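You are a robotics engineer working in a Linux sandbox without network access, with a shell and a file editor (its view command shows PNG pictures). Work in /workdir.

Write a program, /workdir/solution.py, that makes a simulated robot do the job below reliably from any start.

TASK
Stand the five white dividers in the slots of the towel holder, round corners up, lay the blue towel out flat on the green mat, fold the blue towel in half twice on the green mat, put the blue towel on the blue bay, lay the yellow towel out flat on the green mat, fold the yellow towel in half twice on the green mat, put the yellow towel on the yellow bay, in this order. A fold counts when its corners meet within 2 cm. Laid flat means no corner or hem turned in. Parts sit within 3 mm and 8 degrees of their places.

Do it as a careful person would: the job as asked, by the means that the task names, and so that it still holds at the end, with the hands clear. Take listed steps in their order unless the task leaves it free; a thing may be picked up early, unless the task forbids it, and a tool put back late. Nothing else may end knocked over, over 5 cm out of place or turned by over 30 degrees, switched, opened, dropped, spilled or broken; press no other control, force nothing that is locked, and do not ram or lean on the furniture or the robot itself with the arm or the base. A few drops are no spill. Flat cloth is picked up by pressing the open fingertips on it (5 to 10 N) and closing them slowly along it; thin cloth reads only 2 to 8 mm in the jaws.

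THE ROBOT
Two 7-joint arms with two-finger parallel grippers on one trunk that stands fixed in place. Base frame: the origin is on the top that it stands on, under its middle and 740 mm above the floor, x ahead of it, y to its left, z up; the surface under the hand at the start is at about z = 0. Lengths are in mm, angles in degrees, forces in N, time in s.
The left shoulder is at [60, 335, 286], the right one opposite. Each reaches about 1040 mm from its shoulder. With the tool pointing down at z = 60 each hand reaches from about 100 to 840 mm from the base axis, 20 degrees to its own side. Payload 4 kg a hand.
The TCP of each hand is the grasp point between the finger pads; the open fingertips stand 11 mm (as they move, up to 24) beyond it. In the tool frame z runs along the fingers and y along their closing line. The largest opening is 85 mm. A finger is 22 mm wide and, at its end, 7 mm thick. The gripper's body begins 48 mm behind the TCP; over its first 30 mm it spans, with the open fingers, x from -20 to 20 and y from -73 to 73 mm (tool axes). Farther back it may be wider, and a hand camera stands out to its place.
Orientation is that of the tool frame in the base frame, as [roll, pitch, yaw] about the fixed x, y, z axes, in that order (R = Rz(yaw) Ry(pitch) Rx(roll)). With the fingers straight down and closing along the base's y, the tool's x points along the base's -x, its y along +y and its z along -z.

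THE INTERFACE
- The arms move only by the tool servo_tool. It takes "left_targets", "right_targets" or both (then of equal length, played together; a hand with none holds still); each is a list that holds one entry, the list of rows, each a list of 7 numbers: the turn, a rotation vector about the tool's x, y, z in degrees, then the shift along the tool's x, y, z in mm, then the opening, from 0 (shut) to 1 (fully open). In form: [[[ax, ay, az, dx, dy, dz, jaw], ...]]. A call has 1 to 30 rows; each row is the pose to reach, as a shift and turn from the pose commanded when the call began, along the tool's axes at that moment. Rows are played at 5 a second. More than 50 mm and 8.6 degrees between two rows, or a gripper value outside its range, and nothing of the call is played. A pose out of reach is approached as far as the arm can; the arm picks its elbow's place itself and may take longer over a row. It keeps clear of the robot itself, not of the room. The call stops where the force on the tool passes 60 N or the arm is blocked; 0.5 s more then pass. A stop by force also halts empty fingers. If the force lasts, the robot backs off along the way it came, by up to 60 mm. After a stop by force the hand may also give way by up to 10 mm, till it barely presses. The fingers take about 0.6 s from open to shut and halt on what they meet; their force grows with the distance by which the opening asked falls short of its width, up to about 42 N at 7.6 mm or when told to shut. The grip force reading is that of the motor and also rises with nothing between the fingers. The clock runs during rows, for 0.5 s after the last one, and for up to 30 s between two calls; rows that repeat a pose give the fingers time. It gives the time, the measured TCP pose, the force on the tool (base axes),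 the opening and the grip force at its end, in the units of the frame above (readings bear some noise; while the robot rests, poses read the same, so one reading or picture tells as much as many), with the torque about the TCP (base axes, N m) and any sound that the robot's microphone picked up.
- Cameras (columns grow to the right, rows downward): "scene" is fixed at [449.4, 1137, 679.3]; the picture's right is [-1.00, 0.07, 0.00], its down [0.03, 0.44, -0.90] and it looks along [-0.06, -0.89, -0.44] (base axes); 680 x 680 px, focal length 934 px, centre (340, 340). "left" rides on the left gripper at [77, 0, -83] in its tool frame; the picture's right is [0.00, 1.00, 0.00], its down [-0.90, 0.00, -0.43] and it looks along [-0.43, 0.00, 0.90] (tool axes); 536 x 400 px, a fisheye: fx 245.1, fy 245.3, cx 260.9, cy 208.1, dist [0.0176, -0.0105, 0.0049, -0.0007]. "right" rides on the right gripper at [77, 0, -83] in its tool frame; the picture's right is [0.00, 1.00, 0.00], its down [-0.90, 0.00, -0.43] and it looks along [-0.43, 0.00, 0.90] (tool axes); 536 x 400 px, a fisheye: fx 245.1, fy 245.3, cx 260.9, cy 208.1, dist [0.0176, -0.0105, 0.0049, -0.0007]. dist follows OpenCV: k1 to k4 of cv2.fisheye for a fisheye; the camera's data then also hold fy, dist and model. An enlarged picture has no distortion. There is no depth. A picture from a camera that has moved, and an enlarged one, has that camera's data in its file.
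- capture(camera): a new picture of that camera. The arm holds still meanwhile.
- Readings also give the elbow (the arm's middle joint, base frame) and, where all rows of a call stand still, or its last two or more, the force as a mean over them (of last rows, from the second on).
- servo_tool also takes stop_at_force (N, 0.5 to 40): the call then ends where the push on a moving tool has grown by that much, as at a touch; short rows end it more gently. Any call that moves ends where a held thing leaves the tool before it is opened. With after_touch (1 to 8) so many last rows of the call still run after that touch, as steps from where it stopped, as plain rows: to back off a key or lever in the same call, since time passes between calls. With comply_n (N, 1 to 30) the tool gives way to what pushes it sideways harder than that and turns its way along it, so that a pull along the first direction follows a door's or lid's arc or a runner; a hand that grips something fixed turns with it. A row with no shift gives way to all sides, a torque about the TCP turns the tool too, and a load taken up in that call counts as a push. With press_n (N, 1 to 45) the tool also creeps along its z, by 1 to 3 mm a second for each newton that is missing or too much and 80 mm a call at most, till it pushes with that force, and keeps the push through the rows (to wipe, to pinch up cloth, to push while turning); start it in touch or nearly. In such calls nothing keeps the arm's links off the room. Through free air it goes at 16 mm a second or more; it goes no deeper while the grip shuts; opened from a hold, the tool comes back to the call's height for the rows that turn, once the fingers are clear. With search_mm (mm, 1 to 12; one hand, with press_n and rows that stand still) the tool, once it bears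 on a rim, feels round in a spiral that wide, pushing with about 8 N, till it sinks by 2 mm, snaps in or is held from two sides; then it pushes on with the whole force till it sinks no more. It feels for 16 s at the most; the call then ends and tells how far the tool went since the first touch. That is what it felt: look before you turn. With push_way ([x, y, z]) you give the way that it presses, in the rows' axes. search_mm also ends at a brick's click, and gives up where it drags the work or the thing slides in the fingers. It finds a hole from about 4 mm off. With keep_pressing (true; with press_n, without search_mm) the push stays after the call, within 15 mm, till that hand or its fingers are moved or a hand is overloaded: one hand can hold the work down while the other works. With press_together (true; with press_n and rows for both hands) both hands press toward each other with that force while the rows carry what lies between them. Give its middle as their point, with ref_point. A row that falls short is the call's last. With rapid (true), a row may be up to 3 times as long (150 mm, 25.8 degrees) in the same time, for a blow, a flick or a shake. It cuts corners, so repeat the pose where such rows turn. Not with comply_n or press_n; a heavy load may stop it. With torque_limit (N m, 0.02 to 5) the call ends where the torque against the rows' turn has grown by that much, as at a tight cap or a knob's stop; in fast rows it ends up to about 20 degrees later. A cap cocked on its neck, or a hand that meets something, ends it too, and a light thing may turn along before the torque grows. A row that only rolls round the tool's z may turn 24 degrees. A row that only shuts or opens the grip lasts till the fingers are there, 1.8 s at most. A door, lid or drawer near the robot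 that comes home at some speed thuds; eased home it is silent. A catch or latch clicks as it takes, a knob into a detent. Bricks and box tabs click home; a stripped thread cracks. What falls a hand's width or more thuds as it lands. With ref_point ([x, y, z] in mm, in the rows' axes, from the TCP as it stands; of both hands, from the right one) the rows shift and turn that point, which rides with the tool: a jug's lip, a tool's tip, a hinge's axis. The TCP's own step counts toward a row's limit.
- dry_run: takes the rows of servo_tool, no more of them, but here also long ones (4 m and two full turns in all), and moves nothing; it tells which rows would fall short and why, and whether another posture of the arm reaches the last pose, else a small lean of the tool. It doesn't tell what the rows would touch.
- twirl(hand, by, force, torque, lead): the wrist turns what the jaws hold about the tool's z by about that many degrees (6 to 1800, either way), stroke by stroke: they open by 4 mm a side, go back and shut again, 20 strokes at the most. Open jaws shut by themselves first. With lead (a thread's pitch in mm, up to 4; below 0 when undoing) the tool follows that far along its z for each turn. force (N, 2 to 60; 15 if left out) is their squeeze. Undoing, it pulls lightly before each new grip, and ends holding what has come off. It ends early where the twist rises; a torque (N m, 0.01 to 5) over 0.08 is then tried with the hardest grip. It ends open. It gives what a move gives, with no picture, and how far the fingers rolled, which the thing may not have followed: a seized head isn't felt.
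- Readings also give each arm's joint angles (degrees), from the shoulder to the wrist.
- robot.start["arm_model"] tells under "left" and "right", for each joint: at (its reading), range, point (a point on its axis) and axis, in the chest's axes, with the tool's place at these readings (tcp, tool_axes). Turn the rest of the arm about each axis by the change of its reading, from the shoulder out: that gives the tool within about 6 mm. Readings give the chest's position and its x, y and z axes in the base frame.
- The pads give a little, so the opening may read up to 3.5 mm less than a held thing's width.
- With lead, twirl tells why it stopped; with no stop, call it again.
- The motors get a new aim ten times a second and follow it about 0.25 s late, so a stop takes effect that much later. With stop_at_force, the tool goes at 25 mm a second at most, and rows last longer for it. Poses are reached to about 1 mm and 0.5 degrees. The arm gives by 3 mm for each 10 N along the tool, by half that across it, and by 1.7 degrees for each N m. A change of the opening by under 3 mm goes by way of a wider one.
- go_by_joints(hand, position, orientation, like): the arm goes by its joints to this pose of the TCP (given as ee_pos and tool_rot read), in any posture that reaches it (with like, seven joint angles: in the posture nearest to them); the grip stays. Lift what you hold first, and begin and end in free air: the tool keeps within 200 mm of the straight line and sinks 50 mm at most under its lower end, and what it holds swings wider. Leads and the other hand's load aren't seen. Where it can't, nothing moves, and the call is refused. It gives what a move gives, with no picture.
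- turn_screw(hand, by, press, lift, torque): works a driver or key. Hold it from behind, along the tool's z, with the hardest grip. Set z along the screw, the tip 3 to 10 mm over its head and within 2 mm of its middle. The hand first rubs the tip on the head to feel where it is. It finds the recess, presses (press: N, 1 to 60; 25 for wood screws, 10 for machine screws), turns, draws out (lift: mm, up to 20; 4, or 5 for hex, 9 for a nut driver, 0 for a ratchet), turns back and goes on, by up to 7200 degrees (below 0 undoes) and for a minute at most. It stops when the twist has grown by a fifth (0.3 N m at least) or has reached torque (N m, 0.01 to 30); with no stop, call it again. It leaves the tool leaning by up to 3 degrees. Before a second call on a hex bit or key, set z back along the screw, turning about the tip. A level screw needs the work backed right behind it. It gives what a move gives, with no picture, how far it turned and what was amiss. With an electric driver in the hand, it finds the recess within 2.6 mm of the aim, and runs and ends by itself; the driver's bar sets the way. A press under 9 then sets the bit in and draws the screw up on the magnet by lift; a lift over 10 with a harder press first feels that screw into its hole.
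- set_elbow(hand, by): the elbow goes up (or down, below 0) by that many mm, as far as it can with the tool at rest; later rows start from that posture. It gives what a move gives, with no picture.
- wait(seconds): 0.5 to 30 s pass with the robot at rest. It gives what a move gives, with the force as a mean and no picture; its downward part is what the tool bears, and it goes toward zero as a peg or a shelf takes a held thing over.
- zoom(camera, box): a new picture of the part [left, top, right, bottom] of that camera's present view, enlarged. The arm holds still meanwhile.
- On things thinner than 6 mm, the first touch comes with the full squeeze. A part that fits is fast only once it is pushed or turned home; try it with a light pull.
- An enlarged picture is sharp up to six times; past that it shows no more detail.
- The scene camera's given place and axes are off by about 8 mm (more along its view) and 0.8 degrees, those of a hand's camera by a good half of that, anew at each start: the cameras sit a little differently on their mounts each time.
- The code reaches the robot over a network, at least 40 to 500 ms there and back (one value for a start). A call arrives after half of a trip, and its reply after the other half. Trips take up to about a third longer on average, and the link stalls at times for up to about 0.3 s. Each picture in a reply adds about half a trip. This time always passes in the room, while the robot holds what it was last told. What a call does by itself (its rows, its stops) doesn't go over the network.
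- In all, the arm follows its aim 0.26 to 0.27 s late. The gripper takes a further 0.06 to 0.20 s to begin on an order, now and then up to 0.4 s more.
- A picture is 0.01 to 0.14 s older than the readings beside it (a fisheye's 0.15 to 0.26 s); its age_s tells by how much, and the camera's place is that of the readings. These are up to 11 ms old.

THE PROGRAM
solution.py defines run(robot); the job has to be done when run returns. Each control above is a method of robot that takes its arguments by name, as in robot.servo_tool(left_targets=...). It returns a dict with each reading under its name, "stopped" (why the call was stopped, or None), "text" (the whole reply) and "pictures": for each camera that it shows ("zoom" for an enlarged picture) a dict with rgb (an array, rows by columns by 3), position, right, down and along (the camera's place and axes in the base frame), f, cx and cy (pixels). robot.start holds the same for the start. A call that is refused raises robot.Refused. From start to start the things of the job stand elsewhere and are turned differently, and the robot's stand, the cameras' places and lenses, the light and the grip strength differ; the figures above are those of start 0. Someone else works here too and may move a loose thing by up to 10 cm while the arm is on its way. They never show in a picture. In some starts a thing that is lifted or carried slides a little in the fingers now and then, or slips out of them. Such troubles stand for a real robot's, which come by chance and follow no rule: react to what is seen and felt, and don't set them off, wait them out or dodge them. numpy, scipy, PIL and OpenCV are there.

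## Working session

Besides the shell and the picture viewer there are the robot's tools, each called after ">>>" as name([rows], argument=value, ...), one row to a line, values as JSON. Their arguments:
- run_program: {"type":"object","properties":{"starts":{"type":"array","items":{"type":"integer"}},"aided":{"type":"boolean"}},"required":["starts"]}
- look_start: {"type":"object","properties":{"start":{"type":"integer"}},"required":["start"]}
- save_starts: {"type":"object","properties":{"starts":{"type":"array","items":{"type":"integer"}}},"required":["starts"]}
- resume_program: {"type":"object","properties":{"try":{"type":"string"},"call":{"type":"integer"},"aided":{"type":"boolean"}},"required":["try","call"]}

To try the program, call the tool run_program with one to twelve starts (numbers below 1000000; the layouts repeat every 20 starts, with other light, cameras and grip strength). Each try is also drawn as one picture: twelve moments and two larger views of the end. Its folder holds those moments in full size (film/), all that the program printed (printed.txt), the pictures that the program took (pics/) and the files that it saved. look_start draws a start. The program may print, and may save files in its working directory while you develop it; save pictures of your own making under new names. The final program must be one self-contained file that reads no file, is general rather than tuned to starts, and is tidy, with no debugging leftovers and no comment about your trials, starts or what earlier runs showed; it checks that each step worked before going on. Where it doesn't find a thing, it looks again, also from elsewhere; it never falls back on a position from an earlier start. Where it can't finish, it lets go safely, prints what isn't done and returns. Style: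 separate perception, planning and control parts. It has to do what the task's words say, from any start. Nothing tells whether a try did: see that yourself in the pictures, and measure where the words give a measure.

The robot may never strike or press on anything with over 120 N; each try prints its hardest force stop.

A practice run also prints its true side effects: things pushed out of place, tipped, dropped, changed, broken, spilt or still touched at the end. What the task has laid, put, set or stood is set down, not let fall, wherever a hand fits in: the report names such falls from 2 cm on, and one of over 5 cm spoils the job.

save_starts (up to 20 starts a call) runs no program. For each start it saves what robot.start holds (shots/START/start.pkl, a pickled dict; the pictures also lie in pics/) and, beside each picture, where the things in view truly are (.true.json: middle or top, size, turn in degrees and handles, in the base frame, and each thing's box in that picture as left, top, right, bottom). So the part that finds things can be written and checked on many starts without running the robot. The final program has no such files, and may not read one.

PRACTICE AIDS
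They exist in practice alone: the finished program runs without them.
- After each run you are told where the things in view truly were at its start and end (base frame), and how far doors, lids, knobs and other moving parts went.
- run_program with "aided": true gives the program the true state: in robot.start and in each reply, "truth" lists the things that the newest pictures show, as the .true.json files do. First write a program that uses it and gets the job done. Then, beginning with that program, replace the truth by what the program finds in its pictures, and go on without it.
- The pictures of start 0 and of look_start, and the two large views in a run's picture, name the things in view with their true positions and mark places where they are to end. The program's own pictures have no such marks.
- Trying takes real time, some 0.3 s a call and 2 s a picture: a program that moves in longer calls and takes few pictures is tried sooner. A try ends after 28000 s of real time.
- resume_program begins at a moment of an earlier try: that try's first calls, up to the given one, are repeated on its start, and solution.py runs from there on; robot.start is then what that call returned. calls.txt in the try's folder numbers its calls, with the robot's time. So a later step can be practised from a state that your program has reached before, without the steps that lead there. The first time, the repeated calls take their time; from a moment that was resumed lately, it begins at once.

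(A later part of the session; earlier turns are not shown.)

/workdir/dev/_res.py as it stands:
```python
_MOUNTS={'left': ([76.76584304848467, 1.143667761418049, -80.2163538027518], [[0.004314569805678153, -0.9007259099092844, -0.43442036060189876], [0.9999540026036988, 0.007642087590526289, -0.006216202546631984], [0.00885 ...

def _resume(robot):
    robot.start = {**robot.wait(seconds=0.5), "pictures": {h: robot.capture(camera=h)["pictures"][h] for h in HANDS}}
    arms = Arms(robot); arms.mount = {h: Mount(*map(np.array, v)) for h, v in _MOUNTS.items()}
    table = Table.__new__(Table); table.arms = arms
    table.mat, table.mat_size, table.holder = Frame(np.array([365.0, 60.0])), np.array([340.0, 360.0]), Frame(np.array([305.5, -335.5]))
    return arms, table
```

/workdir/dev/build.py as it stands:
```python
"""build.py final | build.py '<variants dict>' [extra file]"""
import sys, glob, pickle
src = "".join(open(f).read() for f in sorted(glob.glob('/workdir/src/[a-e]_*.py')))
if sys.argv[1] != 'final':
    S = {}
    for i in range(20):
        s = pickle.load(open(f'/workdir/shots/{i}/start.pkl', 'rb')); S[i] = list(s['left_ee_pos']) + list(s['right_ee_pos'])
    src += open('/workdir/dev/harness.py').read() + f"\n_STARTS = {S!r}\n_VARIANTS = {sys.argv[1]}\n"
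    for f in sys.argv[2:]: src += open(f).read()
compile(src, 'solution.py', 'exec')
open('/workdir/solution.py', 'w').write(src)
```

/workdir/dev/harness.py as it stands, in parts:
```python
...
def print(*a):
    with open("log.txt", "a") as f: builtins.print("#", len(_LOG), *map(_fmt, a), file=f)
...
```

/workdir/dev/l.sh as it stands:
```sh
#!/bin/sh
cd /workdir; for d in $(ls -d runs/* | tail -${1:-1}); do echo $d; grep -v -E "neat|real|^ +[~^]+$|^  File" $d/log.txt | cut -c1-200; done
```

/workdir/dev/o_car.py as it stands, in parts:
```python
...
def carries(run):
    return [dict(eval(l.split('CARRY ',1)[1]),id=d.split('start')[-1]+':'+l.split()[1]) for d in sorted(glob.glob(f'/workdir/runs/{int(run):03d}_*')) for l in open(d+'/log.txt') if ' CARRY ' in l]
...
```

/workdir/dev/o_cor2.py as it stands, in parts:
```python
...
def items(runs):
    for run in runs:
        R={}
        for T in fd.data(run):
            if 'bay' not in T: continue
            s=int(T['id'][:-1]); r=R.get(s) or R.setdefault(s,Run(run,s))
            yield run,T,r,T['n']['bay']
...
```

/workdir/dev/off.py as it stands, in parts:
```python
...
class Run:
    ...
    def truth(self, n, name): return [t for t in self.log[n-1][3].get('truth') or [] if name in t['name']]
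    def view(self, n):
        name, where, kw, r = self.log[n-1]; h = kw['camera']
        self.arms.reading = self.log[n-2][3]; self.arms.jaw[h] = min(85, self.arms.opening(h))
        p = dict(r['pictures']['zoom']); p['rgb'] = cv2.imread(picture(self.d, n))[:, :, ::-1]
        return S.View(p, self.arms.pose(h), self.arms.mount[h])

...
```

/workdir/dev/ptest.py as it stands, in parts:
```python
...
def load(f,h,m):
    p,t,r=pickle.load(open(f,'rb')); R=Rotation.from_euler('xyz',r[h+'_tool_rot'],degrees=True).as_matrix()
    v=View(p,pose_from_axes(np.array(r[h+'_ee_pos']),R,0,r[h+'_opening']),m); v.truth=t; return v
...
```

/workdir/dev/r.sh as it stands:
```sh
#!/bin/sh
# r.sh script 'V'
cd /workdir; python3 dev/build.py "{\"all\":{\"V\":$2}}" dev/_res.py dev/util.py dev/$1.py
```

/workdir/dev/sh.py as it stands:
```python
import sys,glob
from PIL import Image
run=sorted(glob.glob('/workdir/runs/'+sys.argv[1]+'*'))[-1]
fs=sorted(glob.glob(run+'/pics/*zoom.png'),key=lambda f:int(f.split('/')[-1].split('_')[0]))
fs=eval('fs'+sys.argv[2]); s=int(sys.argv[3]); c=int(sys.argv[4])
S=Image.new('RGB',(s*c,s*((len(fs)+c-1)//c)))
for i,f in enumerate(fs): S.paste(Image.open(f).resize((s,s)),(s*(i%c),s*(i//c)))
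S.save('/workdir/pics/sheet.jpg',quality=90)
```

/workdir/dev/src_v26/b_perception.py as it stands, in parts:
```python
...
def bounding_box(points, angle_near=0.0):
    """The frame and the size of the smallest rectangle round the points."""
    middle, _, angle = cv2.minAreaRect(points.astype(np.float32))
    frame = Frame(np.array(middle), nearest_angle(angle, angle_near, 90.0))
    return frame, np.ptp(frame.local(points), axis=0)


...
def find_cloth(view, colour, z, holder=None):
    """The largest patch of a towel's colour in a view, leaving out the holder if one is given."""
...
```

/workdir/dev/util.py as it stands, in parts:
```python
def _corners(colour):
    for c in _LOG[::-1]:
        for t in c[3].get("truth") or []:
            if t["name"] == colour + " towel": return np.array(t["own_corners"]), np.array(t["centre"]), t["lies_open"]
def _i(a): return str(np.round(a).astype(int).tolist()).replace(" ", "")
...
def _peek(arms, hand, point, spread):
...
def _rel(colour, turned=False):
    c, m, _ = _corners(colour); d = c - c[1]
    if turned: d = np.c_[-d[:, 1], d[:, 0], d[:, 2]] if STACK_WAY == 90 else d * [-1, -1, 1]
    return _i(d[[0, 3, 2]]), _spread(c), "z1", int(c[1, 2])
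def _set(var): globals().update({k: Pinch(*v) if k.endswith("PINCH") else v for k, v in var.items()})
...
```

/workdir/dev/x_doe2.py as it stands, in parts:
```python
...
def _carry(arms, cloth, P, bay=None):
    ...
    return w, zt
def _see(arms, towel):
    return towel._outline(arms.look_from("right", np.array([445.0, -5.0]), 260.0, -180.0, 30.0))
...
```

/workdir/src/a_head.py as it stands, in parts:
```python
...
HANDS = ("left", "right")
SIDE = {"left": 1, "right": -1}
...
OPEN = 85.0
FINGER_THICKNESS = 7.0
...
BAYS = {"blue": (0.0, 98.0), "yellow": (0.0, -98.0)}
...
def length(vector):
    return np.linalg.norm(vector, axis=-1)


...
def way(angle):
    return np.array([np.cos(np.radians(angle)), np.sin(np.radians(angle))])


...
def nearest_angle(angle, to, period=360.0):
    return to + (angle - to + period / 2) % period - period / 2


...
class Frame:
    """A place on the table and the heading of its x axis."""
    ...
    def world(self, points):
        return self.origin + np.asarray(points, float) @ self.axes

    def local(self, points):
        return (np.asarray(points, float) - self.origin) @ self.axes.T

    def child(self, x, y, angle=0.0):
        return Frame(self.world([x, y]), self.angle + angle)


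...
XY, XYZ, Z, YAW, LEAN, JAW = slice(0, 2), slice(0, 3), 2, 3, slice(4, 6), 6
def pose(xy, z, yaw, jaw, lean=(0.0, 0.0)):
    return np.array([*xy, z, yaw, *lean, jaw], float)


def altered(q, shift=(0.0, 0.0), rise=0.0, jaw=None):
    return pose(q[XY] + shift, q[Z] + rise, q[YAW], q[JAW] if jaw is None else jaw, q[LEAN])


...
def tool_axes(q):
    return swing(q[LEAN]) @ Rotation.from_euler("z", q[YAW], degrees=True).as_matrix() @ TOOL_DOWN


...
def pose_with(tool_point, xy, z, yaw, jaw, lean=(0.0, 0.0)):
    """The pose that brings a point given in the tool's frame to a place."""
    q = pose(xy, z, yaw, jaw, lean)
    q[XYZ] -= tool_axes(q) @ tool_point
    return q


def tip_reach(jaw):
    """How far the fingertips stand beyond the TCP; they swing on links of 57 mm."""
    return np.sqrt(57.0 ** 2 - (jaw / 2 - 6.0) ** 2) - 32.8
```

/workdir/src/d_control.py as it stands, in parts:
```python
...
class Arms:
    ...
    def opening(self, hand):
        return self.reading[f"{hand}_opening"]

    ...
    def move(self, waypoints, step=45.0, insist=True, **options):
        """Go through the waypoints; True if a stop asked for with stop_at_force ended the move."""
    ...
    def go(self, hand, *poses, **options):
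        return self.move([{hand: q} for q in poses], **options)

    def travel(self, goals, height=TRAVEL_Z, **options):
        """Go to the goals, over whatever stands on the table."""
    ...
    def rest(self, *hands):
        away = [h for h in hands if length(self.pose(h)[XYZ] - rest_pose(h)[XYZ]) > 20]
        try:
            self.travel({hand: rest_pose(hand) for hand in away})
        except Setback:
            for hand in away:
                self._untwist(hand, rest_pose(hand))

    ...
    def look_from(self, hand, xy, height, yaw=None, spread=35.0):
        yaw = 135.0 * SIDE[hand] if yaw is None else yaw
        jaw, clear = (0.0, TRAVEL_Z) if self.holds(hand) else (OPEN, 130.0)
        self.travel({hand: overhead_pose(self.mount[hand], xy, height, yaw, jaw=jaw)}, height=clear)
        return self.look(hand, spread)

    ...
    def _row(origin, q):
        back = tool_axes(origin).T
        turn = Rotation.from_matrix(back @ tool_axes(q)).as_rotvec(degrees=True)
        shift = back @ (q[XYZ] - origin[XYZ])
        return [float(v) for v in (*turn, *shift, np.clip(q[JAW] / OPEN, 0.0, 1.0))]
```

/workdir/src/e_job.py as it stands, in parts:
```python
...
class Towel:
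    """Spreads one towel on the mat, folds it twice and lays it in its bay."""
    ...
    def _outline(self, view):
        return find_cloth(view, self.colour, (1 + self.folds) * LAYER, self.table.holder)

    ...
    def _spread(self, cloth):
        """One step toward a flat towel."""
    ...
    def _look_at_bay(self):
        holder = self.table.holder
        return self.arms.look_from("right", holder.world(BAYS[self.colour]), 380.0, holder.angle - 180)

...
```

```bash
cd /workdir && cat dev/o_car.py | head -30; cat dev/off.py; cat dev/o_bay.py | head -40; sed -n '/^class View/,/^def /p' src/b_perception.py; sed -n '/^class Cloth/,$p' src/b_perception.py
```

```text
import sys; sys.path.insert(0,'/workdir/dev'); from doe import *
def carries(run):
    return [dict(eval(l.split('CARRY ',1)[1]),id=d.split('start')[-1]+':'+l.split()[1]) for d in sorted(glob.glob(f'/workdir/runs/{int(run):03d}_*')) for l in open(d+'/log.txt') if ' CARRY ' in l]
if __name__=='__main__':
    C=[c for r in sys.argv[1:] for c in carries(r)]
    for c in C: c['d']=np.subtract(c['b'],c['a'])
    print(len(C)); bad=[c for c in C if np.abs(c['d']).max()>22]
    for c in bad: print('gross',{k:v for k,v in c.items() if k not in 'abd'},I(c['a']),'|',I(c['d']))
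    C=[c for c in C if np.abs(c['d']).max()<=22]
    for k in [k for k in C[0] if k not in('a','b','d','w','zt','id')]:
        for v in sorted({c[k] for c in C}):
            d=np.array([c['d'] for c in C if c[k]==v]); print(k,v,len(d),'mean',I(d.mean(0)),'sd',I(d.std(0)),'rms %.1f'%np.sqrt((d.var(0).sum()+(d[:,1]-d[:,2]).var(0).sum()+(d[:,0]-d[:,2]).var(0).sum())/10))
"""offline helpers: rebuild Views of a run"""
import sys, glob, types, pickle, numpy as np, cv2
sys.path.insert(0,'/workdir/dev')
from v import folder, calls, picture, sheet
S = types.ModuleType('S'); sys.modules['S'] = S
exec("".join(open(f).read() for f in sorted(glob.glob('/workdir/src/[a-e]_*.py'))), S.__dict__)
class Run:
    def __init__(self, run, start, cal=True):
        self.d = folder(run, start); self.log, st = calls(self.d)
        if 'left' not in st.get('pictures', {}): st = {**self.log[0][3], 'pictures': {h: self.log[i][3]['pictures'][h] for i, h in ((1, 'left'), (2, 'right'))}}
        self.arms = S.Arms(types.SimpleNamespace(start=st))
        f = self.d + '/mounts.pk'
        try: m = pickle.load(open(f, 'rb'))
        except FileNotFoundError:
            m = {}
            for h in S.HANDS:
                ns = [n for n in self.shots(r'__init__/look$|alibrat') if self.log[n-1][2]['camera'] == h][-6:]
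                vs = [self.view(n) for n in ns]
                mt = S.calibrate(vs, self.arms.mount[h], *S.find_mat(vs))[0]; m[h] = (mt.place, mt.axes)
            pickle.dump(m, open(f, 'wb'))
        self.arms.mount = {h: S.Mount(*v) for h, v in m.items()}
    def shots(self, pat):
        import re
        return [i+1 for i, c in enumerate(self.log) if c[0] == 'zoom' and re.search(pat, c[1])]
    def truth(self, n, name): return [t for t in self.log[n-1][3].get('truth') or [] if name in t['name']]
    def view(self, n):
        name, where, kw, r = self.log[n-1]; h = kw['camera']
        self.arms.reading = self.log[n-2][3]; self.arms.jaw[h] = min(85, self.arms.opening(h))
        p = dict(r['pictures']['zoom']); p['rgb'] = cv2.imread(picture(self.d, n))[:, :, ::-1]
        return S.View(p, self.arms.pose(h), self.arms.mount[h])

globals().update({k: v for k, v in S.__dict__.items() if not k.startswith('_') and k not in ('run',)})
import sys; sys.path.insert(0,'/workdir/dev')
from off import *
from fd import data, sp
ims=[]
for T in data(sys.argv[1]):
    if 'bay' not in T: continue
    r=Run(sys.argv[1],T['id'][:-1]); v=r.view(T['n']['bay']); c=T['bay']
    fr=Frame(c[:,:2].mean(0)+[20,-20])
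    p=v.plan(fr,(50,50),30,1/3)
    im=np.clip(p.rgb*235/np.percentile(p.rgb,90),0,255).astype(np.uint8)[:,:,::-1].copy()
    for i,k in enumerate(c):
        q=v.on_level(v.pixels(k[None]),30)[0]; u=tuple(np.round((fr.local(q)+50)*3).astype(int).tolist())
        cv2.circle(im,u,2,(0,0,255),-1); cv2.putText(im,str(i+1),(u[0]+3,u[1]),0,0.4,(0,0,255))
    cv2.putText(im,f"{T['id']} {sp(c):.0f}",(200,290),0,0.6,(0,0,0),2)
    ims.append(im)
sheet(ims[:12],4)
class View:
    """An undistorted picture of a hand camera, placed by the pose of its tool."""

    def __init__(self, picture, hand_pose, mount):
        self.rgb = without_cast(picture["rgb"].astype(np.float32))
        self.focal = picture["f"]
        self.centre = np.array([picture["cx"], picture["cy"]])
        self.pose = hand_pose
        self.eye, self.axes = self.camera(mount)
        self.seen = self._beside_gripper()

    def camera(self, mount):
        tool = tool_axes(self.pose)
        return self.pose[XYZ] + tool @ mount.place, tool @ mount.axes

    def pixels(self, points):
        local = (points - self.eye) @ self.axes
        return self.centre + self.focal * local[..., :2] / np.maximum(local[..., 2:], 1.0)

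    def on_level(self, pixels, z, mount=None):
        eye, axes = self.camera(mount) if mount else (self.eye, self.axes)
        rays = np.c_[(pixels - self.centre) / self.focal, np.ones(len(pixels))] @ axes.T
        return eye[:2] + rays[:, :2] * ((z - eye[2]) / rays[:, 2:])

    def plan(self, frame, half, z, step=1.0):
        xs, ys = (np.arange(-reach, reach + step / 2, step) for reach in half)
        places = frame.world(np.dstack(np.meshgrid(xs, ys)))
        where = self.pixels(np.dstack([places, np.full(places.shape[:2], z)])).astype(np.float32)
        seen = cv2.remap(self.seen, where, None, cv2.INTER_NEAREST) > 0
        return Plan(cv2.remap(self.rgb, where, None, cv2.INTER_LINEAR), seen, frame, xs, ys)

    def _beside_gripper(self):
        pad, tip = self.pose[JAW] / 2, tip_reach(self.pose[JAW])
        finger = [(14, pad - 3, tip + 4), (14, pad + 12, tip + 4),
                  (16, pad - 3, tip - 42), (16, pad + 20, tip - 42)]
        links = [(21, pad - 2, tip - 40), (21, pad + 24, tip - 40), (23, 74, -90), (23, 0, -90)]
        palm = [(22, 0, -58), (22, 40, -58), (42, 0, -110), (42, 42, -110)]
        seen = np.zeros(self.rgb.shape[:2], np.uint8)
        seen[2:-2, 2:-2] = 1
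        for part in (finger, links, palm):
            for side in (1, -1):
                points = np.array([(x * s, y * side, z) for x, y, z in part for s in (1, -1)])
                pixels = self.pixels(self.pose[XYZ] + points @ tool_axes(self.pose).T)
                cv2.fillConvexPoly(seen, cv2.convexHull(np.round(pixels).astype(np.int32)), 0)
        return seen


def chroma(rgb):
class Cloth:
    """A towel's outline on the table: points 1 mm apart, counter-clockwise."""

    def __init__(self, plan, contour):
        points = plan.world(contour)
        hidden = morphed(~plan.seen, cv2.MORPH_DILATE, 9)
        hidden[[0, -1]] = hidden[:, [0, -1]] = True
        hidden = hidden[contour[:, 1].astype(int), contour[:, 0].astype(int)]
        self.area = cv2.contourArea(points.astype(np.float32), oriented=True)
        if self.area < 0:
            points, hidden, self.area = points[::-1], hidden[::-1], -self.area
        points = ndimage.gaussian_filter1d(points, 1.2, axis=0, mode="wrap")
        run = np.r_[0.0, np.cumsum(length(np.diff(points, axis=0)))]
        even = np.arange(0.0, run[-1])
        self.points = np.c_[np.interp(even, run, points[:, 0]), np.interp(even, run, points[:, 1])]
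        self.hidden = np.interp(even, run, hidden) > 0
        moments = cv2.moments(self.points.astype(np.float32))
        self.middle = np.array([moments["m10"], moments["m01"]]) / moments["m00"]

    def corners(self):
        """The outline's sharp outward points, the most corner-like first."""
        ahead = unit(np.roll(self.points, -12, axis=0) - self.points)
        behind = unit(self.points - np.roll(self.points, 12, axis=0))
        turn = np.degrees(np.angle((ahead @ [1, 1j]) / (behind @ [1, 1j] + 1e-9)))
        peaks = (turn == ndimage.maximum_filter1d(turn, 31, mode="wrap")) & (turn > 35)
        peaks &= ~ndimage.maximum_filter1d(self.hidden, 61, mode="wrap")
        return sorted(map(self._corner, np.flatnonzero(peaks)), key=lambda c: c.doubt)

    def _corner(self, index):
        tip = self.points[index]
        sides, bends, gaps = [], [], []
        for sense in (1, -1):
            side = self.points.take(index + sense * np.arange(4, 42), axis=0, mode="wrap")
            direction = np.linalg.svd(side - side.mean(axis=0))[2][0]
            direction *= np.sign(direction @ (side[-1] - side[0]))
            normal = np.array([-direction[1], direction[0]])
            sides.append(heading(direction))
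            bends.append(np.std(side @ normal))
            gaps.append(abs((tip - side.mean(axis=0)) @ normal))
        angle = (sides[1] - sides[0]) % 360
        doubt = abs(angle - 85) / 15 + max(bends) + max(gaps) / 3
        return Corner(tip, sides[0] + angle / 2, doubt)

    def rim(self, near, onward=0):
        """The outline's point so many mm on from a place, and the way into the cloth there."""
        index = length(self.points - near).argmin() + int(onward)
        before, here, after = self.points.take(index + np.array([-16, 0, 16]), axis=0, mode="wrap")
        return Frame(here, heading(after - before) + 90)

    def quad(self, angle):
        """The outline's four outermost points: near right, far right, far left, near left."""
        frame, _ = bounding_box(self.points, angle)
        local = frame.local(self.points)
        return self.points[[(local @ d).argmax() for d in ((-1, -1), (1, -1), (1, 1), (-1, 1))]]

    def skew(self, angle):
        """By how much the diagonal to the far right is longer than the one to the far left."""
        quad = self.quad(angle)
        return length(quad[1] - quad[3]) - length(quad[2] - quad[0])

    def is_neat(self, folds, angle):
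        """Whether this is the outline of the towel lying flat, or evenly folded so many times."""
        _, size = bounding_box(self.points, angle)
        quad = self.quad(angle)
        wanted = TOWEL_SIDE / np.array([(1, 1), (2, 1), (2, 2)][folds])
        diagonals = length(quad[:2] - quad[2:]) - length(wanted)
        excess, share = size - wanted, self.area / wanted.prod()
        print("neat", folds, excess, diagonals, share * 100, self.skew(angle))
        if folds:
            return excess.min() > -10 and excess.max() < 15 and diagonals.min() > -25 and share > 0.88
        return np.abs(excess).max() < 14 and diagonals.min() > -19 and share > 0.955


def find_cloth(view, colour, z, holder=None):
    """The largest patch of a towel's colour in a view, leaving out the holder if one is given."""
    reach = min(400.0, view.eye[2])
    plan = view.plan(Frame(view.eye[:2]), (reach, reach), z)
    mask = colour_mask(plan, colour)
    if holder:
        mask &= off_board(plan.places(), holder) > 0
    found = outlines(morphed(mask, cv2.MORPH_OPEN, 3), 2500)
    return Cloth(plan, found[0]) if found else None


def find_overhang(view, colour, holder):
    """Where to take hold of a towel that shows outside its bay, clear of the dividers; or None."""
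    plan = overview(view, HOLDER_FLOOR + 2 * LAYER)
    places = holder.local(plan.places())
    cloth = morphed(colour_mask(plan, colour), cv2.MORPH_OPEN, 5)
    outside = cloth & (box_distance(places - BAYS[colour], BAY_PAINT) > 18)
    if not outlines(outside, 60):
        return None
    for x, y, angle in SLOTS:
        cloth &= box_distance(Frame(np.array([x, y]), angle).local(places), (DIVIDER_LENGTH, 0)) > 20
    room = np.minimum(ndimage.distance_transform_edt(cloth), 20) - ndimage.distance_transform_edt(~outside) / 10
    return plan.world(np.unravel_index(room.argmax(), room.shape)[::-1])
```

```bash
cd /workdir && python3 - <<'EOF'
s=open('dev/x_doe2.py').read()
a=s.index('def _see')
open('dev/x_peer.py','w').write(s[:a]+'''def _peer(arms, xy, h, a, L, jaw=0.0):
    return pose_with(arms.mount["right"].place, np.array(xy, float), h, nearest_angle(a, -170), jaw, L * way(a))
def _dry(arms, q):
    r = arms.robot.dry_run(right_targets=[[arms._row(arms.pose("right"), q)]]); print("dry", _i(q), r["text"][:150])
def _custom_run(robot):
    _set(V)
    arms, table = _resume(robot)
    towel = Towel(arms, table, "blue"); towel.folds = 2
    arms.rest("left"); cloth = towel._outline(arms.look_from("right", np.array([455.0, -12.0]), 260.0, -180.0, 30.0))
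    _carry(arms, cloth, dict(depth=62, h=11, lean=12, press=9.0, bias=-18, rows=15, shut=0.0, drag=0, rz=15), table.holder.child(*BAYS[BAY]))
    towel.colour = BAY; towel._look_at_bay(); print(_i(_corners("blue")[0][[0, 3, 2, 1]]))
    T = [*table.holder.world(np.add(BAYS[BAY], [-68, -68])), 22]
    for xy, h, a, L, jaw in POSES:
        q = _peer(arms, xy, h, a, L, jaw)
        try:
            arms.travel({"right": q}, height=130.0, step=30.0)
            _peek(arms, "right", T, 16); print(_i(arms.reading["right_joint angles"]))
        except Setback as e: print(e)
''')
EOF
sh dev/r.sh x_peer '{"BAY":"blue","POSES":[[[160,-170],60,-90,40,0],[[150,-215],55,-90,52,0],[[145,-235],50,-90,58,0],[[125,-200],50,-75,50,0]]}'
```

```text
(no output)
```

>>> resume_program(try="050_start13", call=111, aided=true)

```text
start 13: the program ran to its end; ended at 352 s after 27 calls; force stops 0; side effects: none; picture: runs/077_start13/film.png
truly, at the start (base frame, mm): white divider middle [625.0, -400.0, 44.0], turned 14.0 degrees; white divider middle [615.0, -359.0, 44.0], turned 14.0 degrees; white divider middle [604.0, -319.0, 44.0], turned 14.0 degrees; white divider middle [594.0, -278.0, 44.0], turned 14.0 degrees; white divider middle [583.0, -237.0, 44.0], turned 14.0 degrees; blue towel middle [281.0, 348.0, 23.0], its own corners [[221.0, 386.0, 3.0], [297.0, 330.0, 4.0], [364.0, 234.0, 12.0], [226.0, 411.0, 38.0]], 27% lying open; green mat top [365.0, 60.0, 0.0], turned -90.0 degrees; blue bay top [305.0, -237.0, 12.0], turned -90.0 degrees; yellow towel middle [481.0, 348.0, 23.0], its own corners [[421.0, 386.0, 3.0], [497.0, 330.0, 4.0], [566.0, 236.0, 12.0], [426.0, 409.0, 37.0]], 27% lying open; yellow bay top [305.0, -433.0, 12.0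], turned -90.0 degrees; divider stand middle [604.0, -319.0, 9.0], turned 14.0 degrees; wooden towel holder middle [315.0, -335.0, 13.0], turned -90.0 degrees
truly, at the end (base frame, mm): white divider middle [625.0, -400.0, 44.0], turned 14.0 degrees; white divider middle [615.0, -359.0, 44.0], turned 14.0 degrees; white divider middle [604.0, -319.0, 44.0], turned 14.0 degrees; white divider middle [594.0, -278.0, 44.0], turned 14.0 degrees; white divider middle [583.0, -237.0, 44.0], turned 14.0 degrees; blue towel middle [312.0, -245.0, 25.0], its own corners [[253.0, -307.0, 15.0], [246.0, -305.0, 33.0], [243.0, -304.0, 23.0], [239.0, -302.0, 17.0]], 26% lying open; green mat top [365.0, 60.0, 0.0], turned -90.0 degrees; blue bay top [305.0, -238.0, 12.0], turned -90.0 degrees; yellow towel middle [481.0, 348.0, 23.0], its own corners [[421.0, 386.0, 3.0], [497.0, 330.0, 4.0], [566.0, 236.0, 12.0], [426.0, 409.0, 37.0]], 27% lying open; yellow bay top [305.0, -433.0, 12.0], turned -90.0 degrees; wooden towel holder middle [315.0, -335.0, 13.0], turned -90.0 degrees
```

```bash
cd /workdir && sh dev/l.sh; python3 dev/sh.py 077 '[2:]' 500 3
```

```text
runs/077_start13
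# 0 variant 19 {'V': {'BAY': 'blue', 'POSES': [[[160, -170], 60, -90, 40, 0], [[150, -215], 55, -90, 52, 0], [[145, -235], 50, -90, 58, 0], [[125, -200], 50, -75, 50, 0]]}}
# 18 [[253,-307,15],[239,-302,17],[243,-304,23],[246,-305,33]]
# 21 [84,43,20,141,4,34,22]
# 22 NOTE _custom_run/travel [right hand out of reach, approached as far as the arm can: row 6 (row 6: the arm would meet the robot's body; short by 14.0 mm and 0.0 degrees)]
# 23 NOTE _custom_run/travel [right hand out of reach, approached as far as the arm can: row 1 (row 1: the arm would meet the robot's body; short by 6.0 mm and 0.0 degrees)]
# 23 the right hand fell short of its goal
# 24 NOTE _custom_run/travel [right hand out of reach, approached as far as the arm can: row 1 (row 1: the arm would meet the robot's body; short by 10.0 mm and 0.0 degrees)]
# 25 NOTE _custom_run/travel [right hand out of reach, approached as far as the arm can: row 1 (row 1: the arm would meet the robot's body; short by 7.0 mm and 1.0 degrees)]
# 25 the right hand fell short of its goal
# 26 NOTE _custom_run/travel [right hand out of reach, approached as far as the arm can: row 3 (row 3: the arm would meet the robot's body; short by 4.0 mm and 4.0 degrees)]
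# 27 NOTE _custom_run/travel [right hand out of reach, approached as far as the arm can: row 2 (row 2: the arm would meet the robot's body; short by 8.0 mm and 1.0 degrees)]
# 27 the right hand fell short of its goal
```

View /workdir/pics/sheet.jpg

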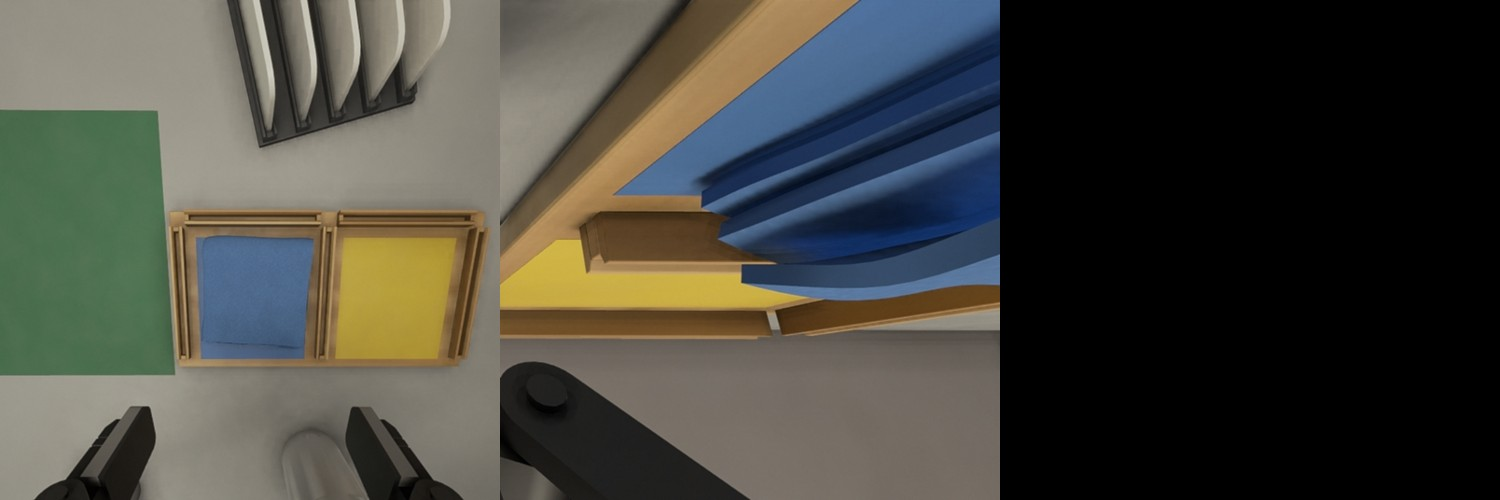

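```bash
cd /workdir && cat > dev/o_l1.py <<'EOF'
import sys; sys.path.insert(0,'/workdir/dev')
from off import *
from o_car import carries
import os
if not os.path.exists('dev/l1.pk'):
    out=[]; runs={}
    for c in carries('068'):
        if c['bay']: continue
        st,n=c['id'].split(':'); n=int(n)
        r=runs.setdefault(st,None) or Run('068',st); runs[st]=r
        v=r.view(n)
        for col in ('blue','yellow'):
            t=r.truth(n,col+' towel')
            if t and length(np.array(t[0]['centre'][:2])-[445,-5])<60: break
        cl=find_cloth(v,col,14,Frame(np.array([305.,-335])))
        k=np.array(t[0]['own_corners'])
        import itertools
        o=min(itertools.permutations(range(4)),key=lambda o:np.abs((k[list(o)][1:]-k[o[0]])[:,:2]-c['b']).sum())
        out.append(dict(c,k4=k[list(o)],pts=cl.points,cen=t[0]['centre']))
    pickle.dump(out,open('dev/l1.pk','wb'))
D=pickle.load(open('dev/l1.pk','rb')); X=[];Y=[]
for d in D:
    box,size=bounding_box(d['pts'],0); p=box.local(d['pts']); k=box.local(d['k4'][:,:2])
    fl=p[(p@[1,1]).argmax()]; nr=p[(p@[-1,-1]).argmax()]
    sp=p[(p[:,0]>size[0]/2-30)][:,1].max(); fo=p[(p[:,1]<-size[1]/2+35)][:,0].min()
    X.append([sp,fo,*k[1],*k[2],*k[3],*(d['k4'][1:,2]),*fl,*nr]); Y.append(k[0])
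X=np.array(X);Y=np.array(Y); print(len(X))
def fit(y,cols,name):
    M=np.c_[np.ones(len(X)),X[:,cols]]; w=np.linalg.lstsq(M,y,rcond=None)[0]; r=y-M@w
    print(name,np.round(w,2),'res %.1f'%(r.std()*np.sqrt(len(X)/(len(X)-len(w)))),'mad %.1f'%(1.48*np.median(np.abs(r))))
print('y: outer length',np.round(np.percentile(2*X[:,0]-Y[:,1]-X[:,7],[5,25,50,75,95])),'inner',np.round(np.percentile(2*X[:,0]-X[:,3]-X[:,5],[5,25,50,75,95])))
print('x:',np.round(np.percentile(Y[:,0]+X[:,2]-2*X[:,1],[5,25,50,75,95])))
fit(Y[:,1],[0,7],'y1');fit(Y[:,1],[0,3,5,7],'y1');fit(Y[:,1],[0,3,5,7,8],'y1+z2');fit(Y[:,0],[1,2,6],'x1');fit(Y[:,0],[1,2,6,11],'x1')
for k in range(3):
    m=[d['k']==k for d in D]; print(k,sum(m),np.round((2*X[m,0]-Y[m,1]-X[m,7]).mean()),np.round((2*X[m,0]-X[m,3]-X[m,5]).mean()))
EOF
python3 dev/o_l1.py
```

```text
68
y: outer length [257. 259. 264. 265. 267.] inner [270. 281. 288. 294. 301.]
x: [255. 269. 275. 288. 299.]
y1 [-92.2   0.1  -0.4] res 3.9 mad 2.6
y1 [-81.1   0.2   0.2   0.   -0.4] res 3.9 mad 2.8
y1+z2 [-85.8   0.3   0.2   0.   -0.4   0.1] res 3.8 mad 2.7
x1 [-52.4  -1.2   0.5   0. ] res 5.9 mad 5.9
x1 [-48.5  -0.4   0.6   0.    0.7] res 5.4 mad 4.2
0 23 263.0 284.0
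1 23 260.0 285.0
2 22 264.0 291.0
```

```bash
cd /workdir && cat > dev/x_two.py <<'EOF'
def _custom_run(robot):
    _set(V)
    arms, table = _resume(robot)
    arms.rest("left")
    def both(fr, s, L, z, jaw):
        return {h: pose_with(np.array([0, 0, tip_reach(jaw)]), fr.world([0, SIDE[h] * s]), z, fr.angle + 270 * SIDE[h], jaw, L * way(fr.angle - 90 * SIDE[h])) for h in HANDS}
    for fr, z, Ls in ((Frame(np.array([400.0, 0.0]), 0.0), 100, (20, 25, 30, 35)), (Frame(np.array([455.0, -20.0]), 60.0), 100, (27,)), (Frame(np.array([295.0, -237.0]), 0.0), 60, (27,)), (Frame(np.array([295.0, -433.0]), 0.0), 60, (27,))):
        for L in Ls:
            try:
                arms.travel(both(fr, 100, L, z, 70), height=100.0)
                arms.move([both(fr, 20, L, z, 70)], step=10.0, insist=False)
            except Setback as e: pass
            t = {h: (lambda q: q[XYZ] + tool_axes(q)[:, 2] * tip_reach(70))(arms.pose(h)) for h in HANDS}
            print(L, _i(t["left"]), _i(t["right"]), length(t["left"] - t["right"]), _i(arms.reading["left_joint angles"]), _i(arms.reading["right_joint angles"]))
EOF
sh dev/r.sh x_two '{}'
```

```text
(no output)
```

>>> resume_program(try="050_start13", call=111, aided=true)

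```text
start 13: the program ran to its end; ended at 334 s after 18 calls; force stops 0; side effects: none; picture: runs/078_start13/film.png
truly, at the start (base frame, mm): white divider middle [625.0, -400.0, 44.0], turned 14.0 degrees; white divider middle [615.0, -359.0, 44.0], turned 14.0 degrees; white divider middle [604.0, -319.0, 44.0], turned 14.0 degrees; white divider middle [594.0, -278.0, 44.0], turned 14.0 degrees; white divider middle [583.0, -237.0, 44.0], turned 14.0 degrees; blue towel middle [281.0, 348.0, 23.0], its own corners [[221.0, 386.0, 3.0], [297.0, 330.0, 4.0], [364.0, 234.0, 12.0], [226.0, 411.0, 38.0]], 27% lying open; green mat top [365.0, 60.0, 0.0], turned -90.0 degrees; blue bay top [305.0, -237.0, 12.0], turned -90.0 degrees; yellow towel middle [481.0, 348.0, 23.0], its own corners [[421.0, 386.0, 3.0], [497.0, 330.0, 4.0], [566.0, 236.0, 12.0], [426.0, 409.0, 37.0]], 27% lying open; yellow bay top [305.0, -433.0, 12.0], turned -90.0 degrees; divider stand middle [604.0, -319.0, 9.0], turned 14.0 degrees; wooden towel holder middle [315.0, -335.0, 13.0], turned -90.0 degrees
truly, at the end (base frame, mm): white divider middle [625.0, -400.0, 44.0], turned 14.0 degrees; white divider middle [615.0, -359.0, 44.0], turned 14.0 degrees; white divider middle [604.0, -319.0, 44.0], turned 14.0 degrees; white divider middle [594.0, -278.0, 44.0], turned 14.0 degrees; white divider middle [583.0, -237.0, 44.0], turned 14.0 degrees; blue towel middle [455.0, -12.0, 13.0], its own corners [[519.0, -73.0, 3.0], [518.0, -73.0, 21.0], [521.0, -74.0, 14.0], [519.0, -80.0, 9.0]], 27% lying open; green mat top [365.0, 60.0, 0.0], turned -90.0 degrees; blue bay top [305.0, -237.0, 12.0], turned -90.0 degrees; yellow towel middle [481.0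, 348.0, 23.0], its own corners [[421.0, 386.0, 3.0], [497.0, 330.0, 4.0], [566.0, 236.0, 12.0], [426.0, 409.0, 37.0]], 27% lying open; yellow bay top [305.0, -433.0, 12.0], turned -90.0 degrees; wooden towel holder middle [315.0, -335.0, 13.0], turned -90.0 degrees; divider stand middle [604.0, -319.0, 9.0], turned 14.0 degrees
```

```bash
cd /workdir && sh dev/l.sh | sed 's/out of reach, approached as far as the arm can//'
```

```text
runs/078_start13
# 0 variant 19 {'V': {}}
# 6 20 [400,19,101] [398,-20,100] 38.6 [25,29,-7,114,-29,30,-97] [34,29,6,114,-38,34,-88]
# 8 25 [399,21,98] [397,-18,101] 39.0 [17,30,-13,117,-36,27,-86] [27,29,0,117,-47,31,-77]
# 10 30 [401,21,100] [399,-20,100] 41.1 [8,32,-20,119,-44,24,-75] [20,30,-5,119,-56,30,-64]
# 12 35 [399,21,100] [400,-20,101] 41.1 [-2,35,-29,121,-50,21,-65] [12,32,-10,121,-65,31,-52]
# 14 27 [438,-9,99] [472,-30,102] 39.8 [39,29,-10,120,-114,-13,-79] [21,49,-3,73,-20,75,-45]
# 16 27 [295,-217,60] [297,-257,60] 39.7 [30,52,-48,101,-118,-24,-22] [-17,27,1,143,-56,32,-18]
# 18 27 [296,-410,59] [296,-454,60] 43.7 [49,70,-54,58,-124,-46,-6] [-37,34,16,123,-33,52,-11]
```

```bash
cd /workdir && cat > dev/two.py <<'EOF'
def _pair(edge, P, depth, z, jaw, lean=0.0, ordered=None, wide=0.0):
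    out = {}
    for h in HANDS:
        yaw = edge.angle + 270 * SIDE[h]
        tip = np.array([0.0, SIDE[h] * jaw / 2, tip_reach(jaw)])
        q = pose_with(tip, edge.world([depth, P[h] + SIDE[h] * wide]), z, yaw, jaw, lean * way(edge.angle) + P["apart"] * way(edge.angle - 90 * SIDE[h]))
        out[h] = altered(q, jaw=ordered)
    return out
def _carry2(arms, cloth, P, goal, floor=0.0, up=25, peek=lambda t: None):
    depth = P["depth"]
    box, size = bounding_box(cloth.points, P["side"])
    edge = box.child(-size[0] / 2, 0.0); path = []
    for jaw in np.r_[np.ones(4), np.linspace(1.0, 0.0, 15), np.zeros(2)] * min(depth + 10.0, OPEN):
        gap = max(jaw, 18.0)
        path.append(_pair(edge, P, depth, 16, gap, min(P["lean"], np.degrees(np.arcsin(11 / (gap + FINGER_THICKNESS)))), jaw))
    arms.travel({h: altered(q, rise=30) for h, q in path[0].items()}, height=120.0); arms.move(path[:2], step=10.0)
    arms.move(path, press_n=P["press"]); w = [arms.opening(h) for h in HANDS]; peek("pinched")
    hang = size[0] - depth + 25
    at = lambda x, z, jaw=0.0, lean=0.0, ordered=None: _pair(goal, P, x, z + floor, jaw, lean, ordered)
    arms.move([_pair(edge, P, depth + 10, 55, 0, P["lean"]), _pair(edge, P, hang, hang, 0), _pair(edge, P, hang, hang + up + floor, 0), *[at(140, hang + up)] * 2], step=18.0); peek("hanging")
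    end, z = depth - P["drag"], P["rz"]
    arms.move([at(140, hang), at(140, hang - 15), at(110, hang - 40), at(end, 30)], step=9.0); peek("laid")
    arms.move([at(end, z), at(end, z, ordered=12.0), at(end + 7, z, 18.0), at(end + 7, z, 30.0), at(end + 7, z + 1, 50.0), at(end + 7, z + 1, 70.0), at(end + 7, z + 1, OPEN),
               at(end + 7, 30, OPEN), at(end - 5, 35, OPEN), at(end - 5, 60, OPEN)], step=4.0)
    arms.move([_pair(goal, P, end - 5, 130, OPEN), _pair(goal, P, end - 5, 190, OPEN, wide=90)])
    return w
_P2 = dict(side=90, depth=62, lean=12, press=9.0, left=45, right=-32, apart=15, drag=0, rz=17)
EOF
cat > dev/x_two.py <<'EOF'
def _custom_run(robot):
    _set(V)
    arms, table = _resume(robot)
    towel = Towel(arms, table, "blue"); towel.folds = 2
    def show(tag):
        arms.rest("left")
        cloth = towel._outline(arms.look_from("right", np.array([450.0, -10.0]), 260.0, -180.0, 30.0))
        print(tag, *_rel("blue"), _i(_corners("blue")[0][1]), _i(_corners("blue")[1])); return cloth
    def peek(tag):
        if PEEK: _peek(arms, "right", arms.pose("right")[XYZ] + [30, 0, -20], 40); print(" ", tag, [arms.opening(h) for h in HANDS], *_rel("blue"))
    cloth = show("quarter")
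    for case in CASES:
        P = {**_P2, **case}
        w = _carry2(arms, cloth, P, Frame(np.array([450.0, -10.0]), P["side"]).child(-73, 0), peek=peek)
        cloth = show(f"{case} {w}")
EOF
cat dev/two.py dev/x_two.py > dev/x_two_.py; sh dev/r.sh x_two_ '{"PEEK":1,"CASES":[{},{},{}]}'
```

```text
(no output)
```

>>> resume_program(try="050_start13", call=111, aided=true)

```text
start 13: the program ran to its end; ended at 311 s after 10 calls; force stops 0; side effects: none; picture: runs/079_start13/film.png
truly, at the start (base frame, mm): white divider middle [625.0, -400.0, 44.0], turned 14.0 degrees; white divider middle [615.0, -359.0, 44.0], turned 14.0 degrees; white divider middle [604.0, -319.0, 44.0], turned 14.0 degrees; white divider middle [594.0, -278.0, 44.0], turned 14.0 degrees; white divider middle [583.0, -237.0, 44.0], turned 14.0 degrees; blue towel middle [281.0, 348.0, 23.0], its own corners [[221.0, 386.0, 3.0], [297.0, 330.0, 4.0], [364.0, 234.0, 12.0], [226.0, 411.0, 38.0]], 27% lying open; green mat top [365.0, 60.0, 0.0], turned -90.0 degrees; blue bay top [305.0, -237.0, 12.0], turned -90.0 degrees; yellow towel middle [481.0, 348.0, 23.0], its own corners [[421.0, 386.0, 3.0], [497.0, 330.0, 4.0], [566.0, 236.0, 12.0], [426.0, 409.0, 37.0]], 27% lying open; yellow bay top [305.0, -433.0, 12.0], turned -90.0 degrees; divider stand middle [604.0, -319.0, 9.0], turned 14.0 degrees; wooden towel holder middle [315.0, -335.0, 13.0], turned -90.0 degrees
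truly, at the end (base frame, mm): white divider middle [625.0, -400.0, 44.0], turned 14.0 degrees; white divider middle [615.0, -359.0, 44.0], turned 14.0 degrees; white divider middle [604.0, -319.0, 44.0], turned 14.0 degrees; white divider middle [594.0, -278.0, 44.0], turned 14.0 degrees; white divider middle [583.0, -237.0, 44.0], turned 14.0 degrees; blue towel middle [455.0, -12.0, 13.0], its own corners [[519.0, -73.0, 3.0], [518.0, -73.0, 21.0], [521.0, -74.0, 14.0], [519.0, -80.0, 9.0]], 27% lying open; green mat top [365.0, 60.0, 0.0], turned -90.0 degrees; blue bay top [305.0, -237.0, 12.0], turned -90.0 degrees; yellow towel middle [481.0, 348.0, 23.0], its own corners [[421.0, 386.0, 3.0], [497.0, 330.0, 4.0], [566.0, 236.0, 12.0], [426.0, 409.0, 37.0]], 27% lying open; yellow bay top [305.0, -433.0, 12.0], turned -90.0 degrees; divider stand middle [604.0, -319.0, 9.0], turned 14.0 degrees; wooden towel holder middle [315.0, -335.0, 13.0], turned -90.0 degrees
```

```bash
cd /workdir && sh dev/l.sh | sed 's/out of reach, approached as far as the arm can//'; python3 dev/sh.py 079 '[2:10]' 320 4
```

```text
runs/079_start13
# 0 variant 19 {'V': {'PEEK': 1, 'CASES': [{}, {}, {}]}}
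# 7 quarter [[1,0,-18],[1,-7,-12],[3,-1,-7]] [7 18] z1 21 [518,-73,21] [455,-12,13]
# 9 NOTE _custom_run/_carry2/travel [left hand : row 3 (row 3: joint 7 at its end (1 is at the shoulder); short by 19.0 mm and 1.0 degrees)]
# 10 NOTE _custom_run/_carry2/travel [left hand : row 2 (row 2: joint 7 at its end (1 is at the shoulder); short by 7.0 mm and 1.0 degrees)]
# 10 CRASH Traceback (most recent call last):
    w = _carry2(arms, cloth, P, Frame(np.array([450.0, -10.0]), P["side"]).child(-73, 0), peek=peek)
    arms.travel({h: altered(q, rise=30) for h, q in path[0].items()}, height=120.0); arms.move(path[:2], step=10.0)
    self.move(together(paths), **options)
    self.go(hand, goal, step=8.0, insist=False, stop_at_force=10.0)
    return self.move([{hand: q} for q in poses], **options)
    raise Setback(f"the {hand} hand fell short of its goal")
<run_path>.Setback: the left hand fell short of its goal
Traceback (most recent call last):
  File "/workdir/dev/sh.py", line 8, in <module>
    S.save('/workdir/pics/sheet.jpg',quality=90)
    ~~~~~~^^^^^^^^^^^^^^^^^^^^^^^^^^^^^^^^^^^^^^
ValueError: cannot write empty image
```

```bash
cd /workdir && cat >> dev/two.py <<'EOF'
def _twist(arms, cloth, to, turn, hand="right", press=4.0):
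    box, _ = bounding_box(cloth.points, 0.0)
    q = pose(box.origin, 15 + tip_reach(OPEN), 160.0 * SIDE[hand] - turn / 2, OPEN)
    end = pose(to, q[Z], q[YAW] + turn - box.angle, OPEN)
    arms.travel({hand: altered(q, rise=30)}, height=60.0); arms.go(hand, q, step=10.0)
    arms.go(hand, q, q, q, end, end, step=4.0, press_n=press)
    arms.go(hand, altered(end, rise=60), step=15.0)
EOF
python3 - <<'EOF'
s=open('/workdir/dev/x_two.py').read()
s=s.replace('np.array([450.0, -10.0]), 260','at[0], 260').replace('    def show','    at = [np.array([450.0, -10.0])]; turned = [0]\n    def rel():\n        c = _corners("blue")[0]; d = (c - c[0])[[3, 2, 1]]; d[:, :2] = Frame(np.zeros(2), turned[0]).local(d[:, :2]); return _i(d), _spread(c)[0]\n    def show',1).replace('*_rel("blue")','*rel()')
s=s.replace('''    for case''','''    at[0] = np.array([380.0, 0.0]); _twist(arms, cloth, at[0], TURN); turned[0] = TURN; cloth = show("twisted")
    for case''').replace('Frame(np.array([450.0, -10.0]), P["side"])','Frame(at[0], 0.0)').replace('{**_P2, **case}','{**_P2, "side": 0, **case}')
open('/workdir/dev/x_two.py','w').write(s)
EOF
cat dev/two.py dev/x_two.py > dev/x_two_.py; sh dev/r.sh x_two_ '{"PEEK":1,"TURN":-90,"CASES":[{},{},{}]}'
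```

```text
(no output)
```

>>> resume_program(try="050_start13", call=111, aided=true)

```text
start 13: the program ran to its end; ended at 464 s after 69 calls; force stops 0; side effects: none; picture: runs/080_start13/film.png
truly, at the start (base frame, mm): white divider middle [625.0, -400.0, 44.0], turned 14.0 degrees; white divider middle [615.0, -359.0, 44.0], turned 14.0 degrees; white divider middle [604.0, -319.0, 44.0], turned 14.0 degrees; white divider middle [594.0, -278.0, 44.0], turned 14.0 degrees; white divider middle [583.0, -237.0, 44.0], turned 14.0 degrees; blue towel middle [281.0, 348.0, 23.0], its own corners [[221.0, 386.0, 3.0], [297.0, 330.0, 4.0], [364.0, 234.0, 12.0], [226.0, 411.0, 38.0]], 27% lying open; green mat top [365.0, 60.0, 0.0], turned -90.0 degrees; blue bay top [305.0, -237.0, 12.0], turned -90.0 degrees; yellow towel middle [481.0, 348.0, 23.0], its own corners [[421.0, 386.0, 3.0], [497.0, 330.0, 4.0], [566.0, 236.0, 12.0], [426.0, 409.0, 37.0]], 27% lying open; yellow bay top [305.0, -433.0, 12.0], turned -90.0 degrees; divider stand middle [604.0, -319.0, 9.0], turned 14.0 degrees; wooden towel holder middle [315.0, -335.0, 13.0], turned -90.0 degrees
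truly, at the end (base frame, mm): white divider middle [625.0, -400.0, 44.0], turned 14.0 degrees; white divider middle [615.0, -359.0, 44.0], turned 14.0 degrees; white divider middle [604.0, -319.0, 44.0], turned 14.0 degrees; white divider middle [594.0, -278.0, 44.0], turned 14.0 degrees; white divider middle [583.0, -237.0, 44.0], turned 14.0 degrees; blue towel middle [385.0, -3.0, 12.0], its own corners [[332.0, -71.0, 3.0], [322.0, -67.0, 19.0], [323.0, -71.0, 11.0], [318.0, -67.0, 5.0]], 26% lying open; green mat top [365.0, 60.0, 0.0], turned -90.0 degrees; blue bay top [305.0, -237.0, 12.0], turned -90.0 degrees; yellow towel middle [481.0, 348.0, 23.0], its own corners [[421.0, 386.0, 3.0], [497.0, 330.0, 4.0], [566.0, 236.0, 12.0], [426.0, 409.0, 37.0]], 27% lying open; yellow bay top [305.0, -433.0, 12.0], turned -90.0 degrees; wooden towel holder middle [315.0, -335.0, 13.0], turned -90.0 degrees
```

```bash
cd /workdir && sh dev/l.sh | sed 's/out of reach, approached as far as the arm can//'; python3 dev/sh.py 080 '[2:11]' 300 5 2>&1 | tail -1
```

```text
runs/080_start13
# 0 variant 19 {'V': {'PEEK': 1, 'TURN': -90, 'CASES': [{}, {}, {}]}}
# 7 quarter [[0,-7,6],[2,-1,11],[-1,0,18]] 7 [518,-73,21] [455,-12,13]
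# 14 twisted [[-3,-9,6],[0,-2,11],[-5,-2,17]] 9 [321,-68,20] [380,-3,12]
# 19   pinched [15.7 15.2] [[-7,0,10],[-5,0,30],[-5,11,47]] 12
# 22   hanging [14.9 13.5] [[-8,2,15],[-6,4,34],[-6,19,48]] 19
# 25   laid [14.9 13.5] [[-7,3,16],[-6,5,35],[-6,19,49]] 19
# 33 {} [15.7, 15.2] [[-4,-15,3],[-1,-8,10],[-5,-8,17]] 15 [326,-74,20] [385,-7,12]
# 38   pinched [15.4 16.2] [[-8,-2,8],[-4,-1,24],[-6,5,49]] 8
# 41   hanging [15.4 14.0] [[-8,0,13],[-5,3,29],[-6,16,52]] 17
# 44   laid [15.4 14.0] [[-7,2,12],[-4,5,29],[-5,18,51]] 18
# 51 {} [15.4, 16.2] [[-4,-13,3],[0,-7,9],[-3,-7,16]] 13 [326,-73,19] [386,-6,12]
# 56   pinched [15.4 15.3] [[-5,0,11],[-1,1,27],[-1,6,51]] 7
# 59   hanging [14.6 14.1] [[-4,2,13],[-1,5,28],[0,18,52]] 18
# 62   laid [14.6 14.1] [[-5,3,14],[-1,6,29],[-1,19,53]] 19
# 69 {} [15.4, 15.5] [[-4,-14,2],[0,-9,8],[-4,-10,16]] 14 [322,-67,19] [385,-3,12]
```

View /workdir/pics/sheet.jpg

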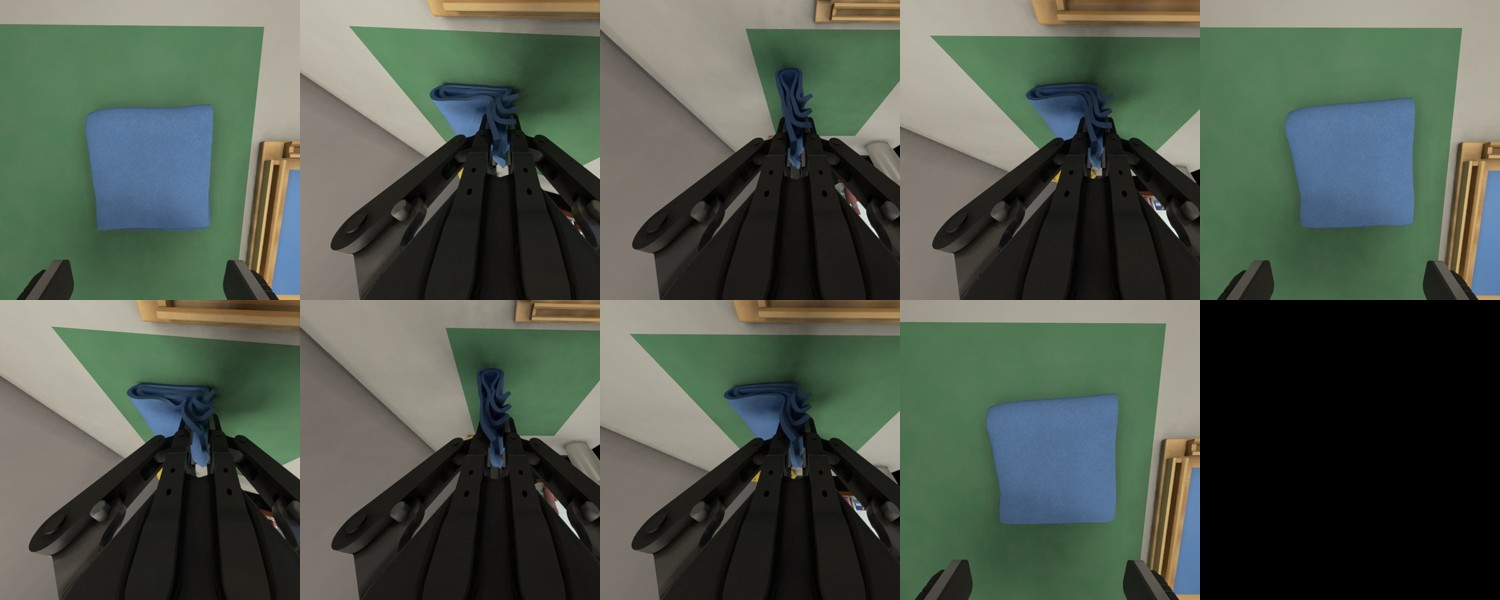

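```bash
cd /workdir && sh dev/r.sh x_two_ '{"PEEK":1,"TURN":90,"CASES":[{"depth":52,"left":50,"right":-40,"drag":15},{"depth":52,"left":50,"right":-40,"drag":15},{"depth":52,"left":50,"right":-40,"drag":15}]}'
```

```text
(no output)
```

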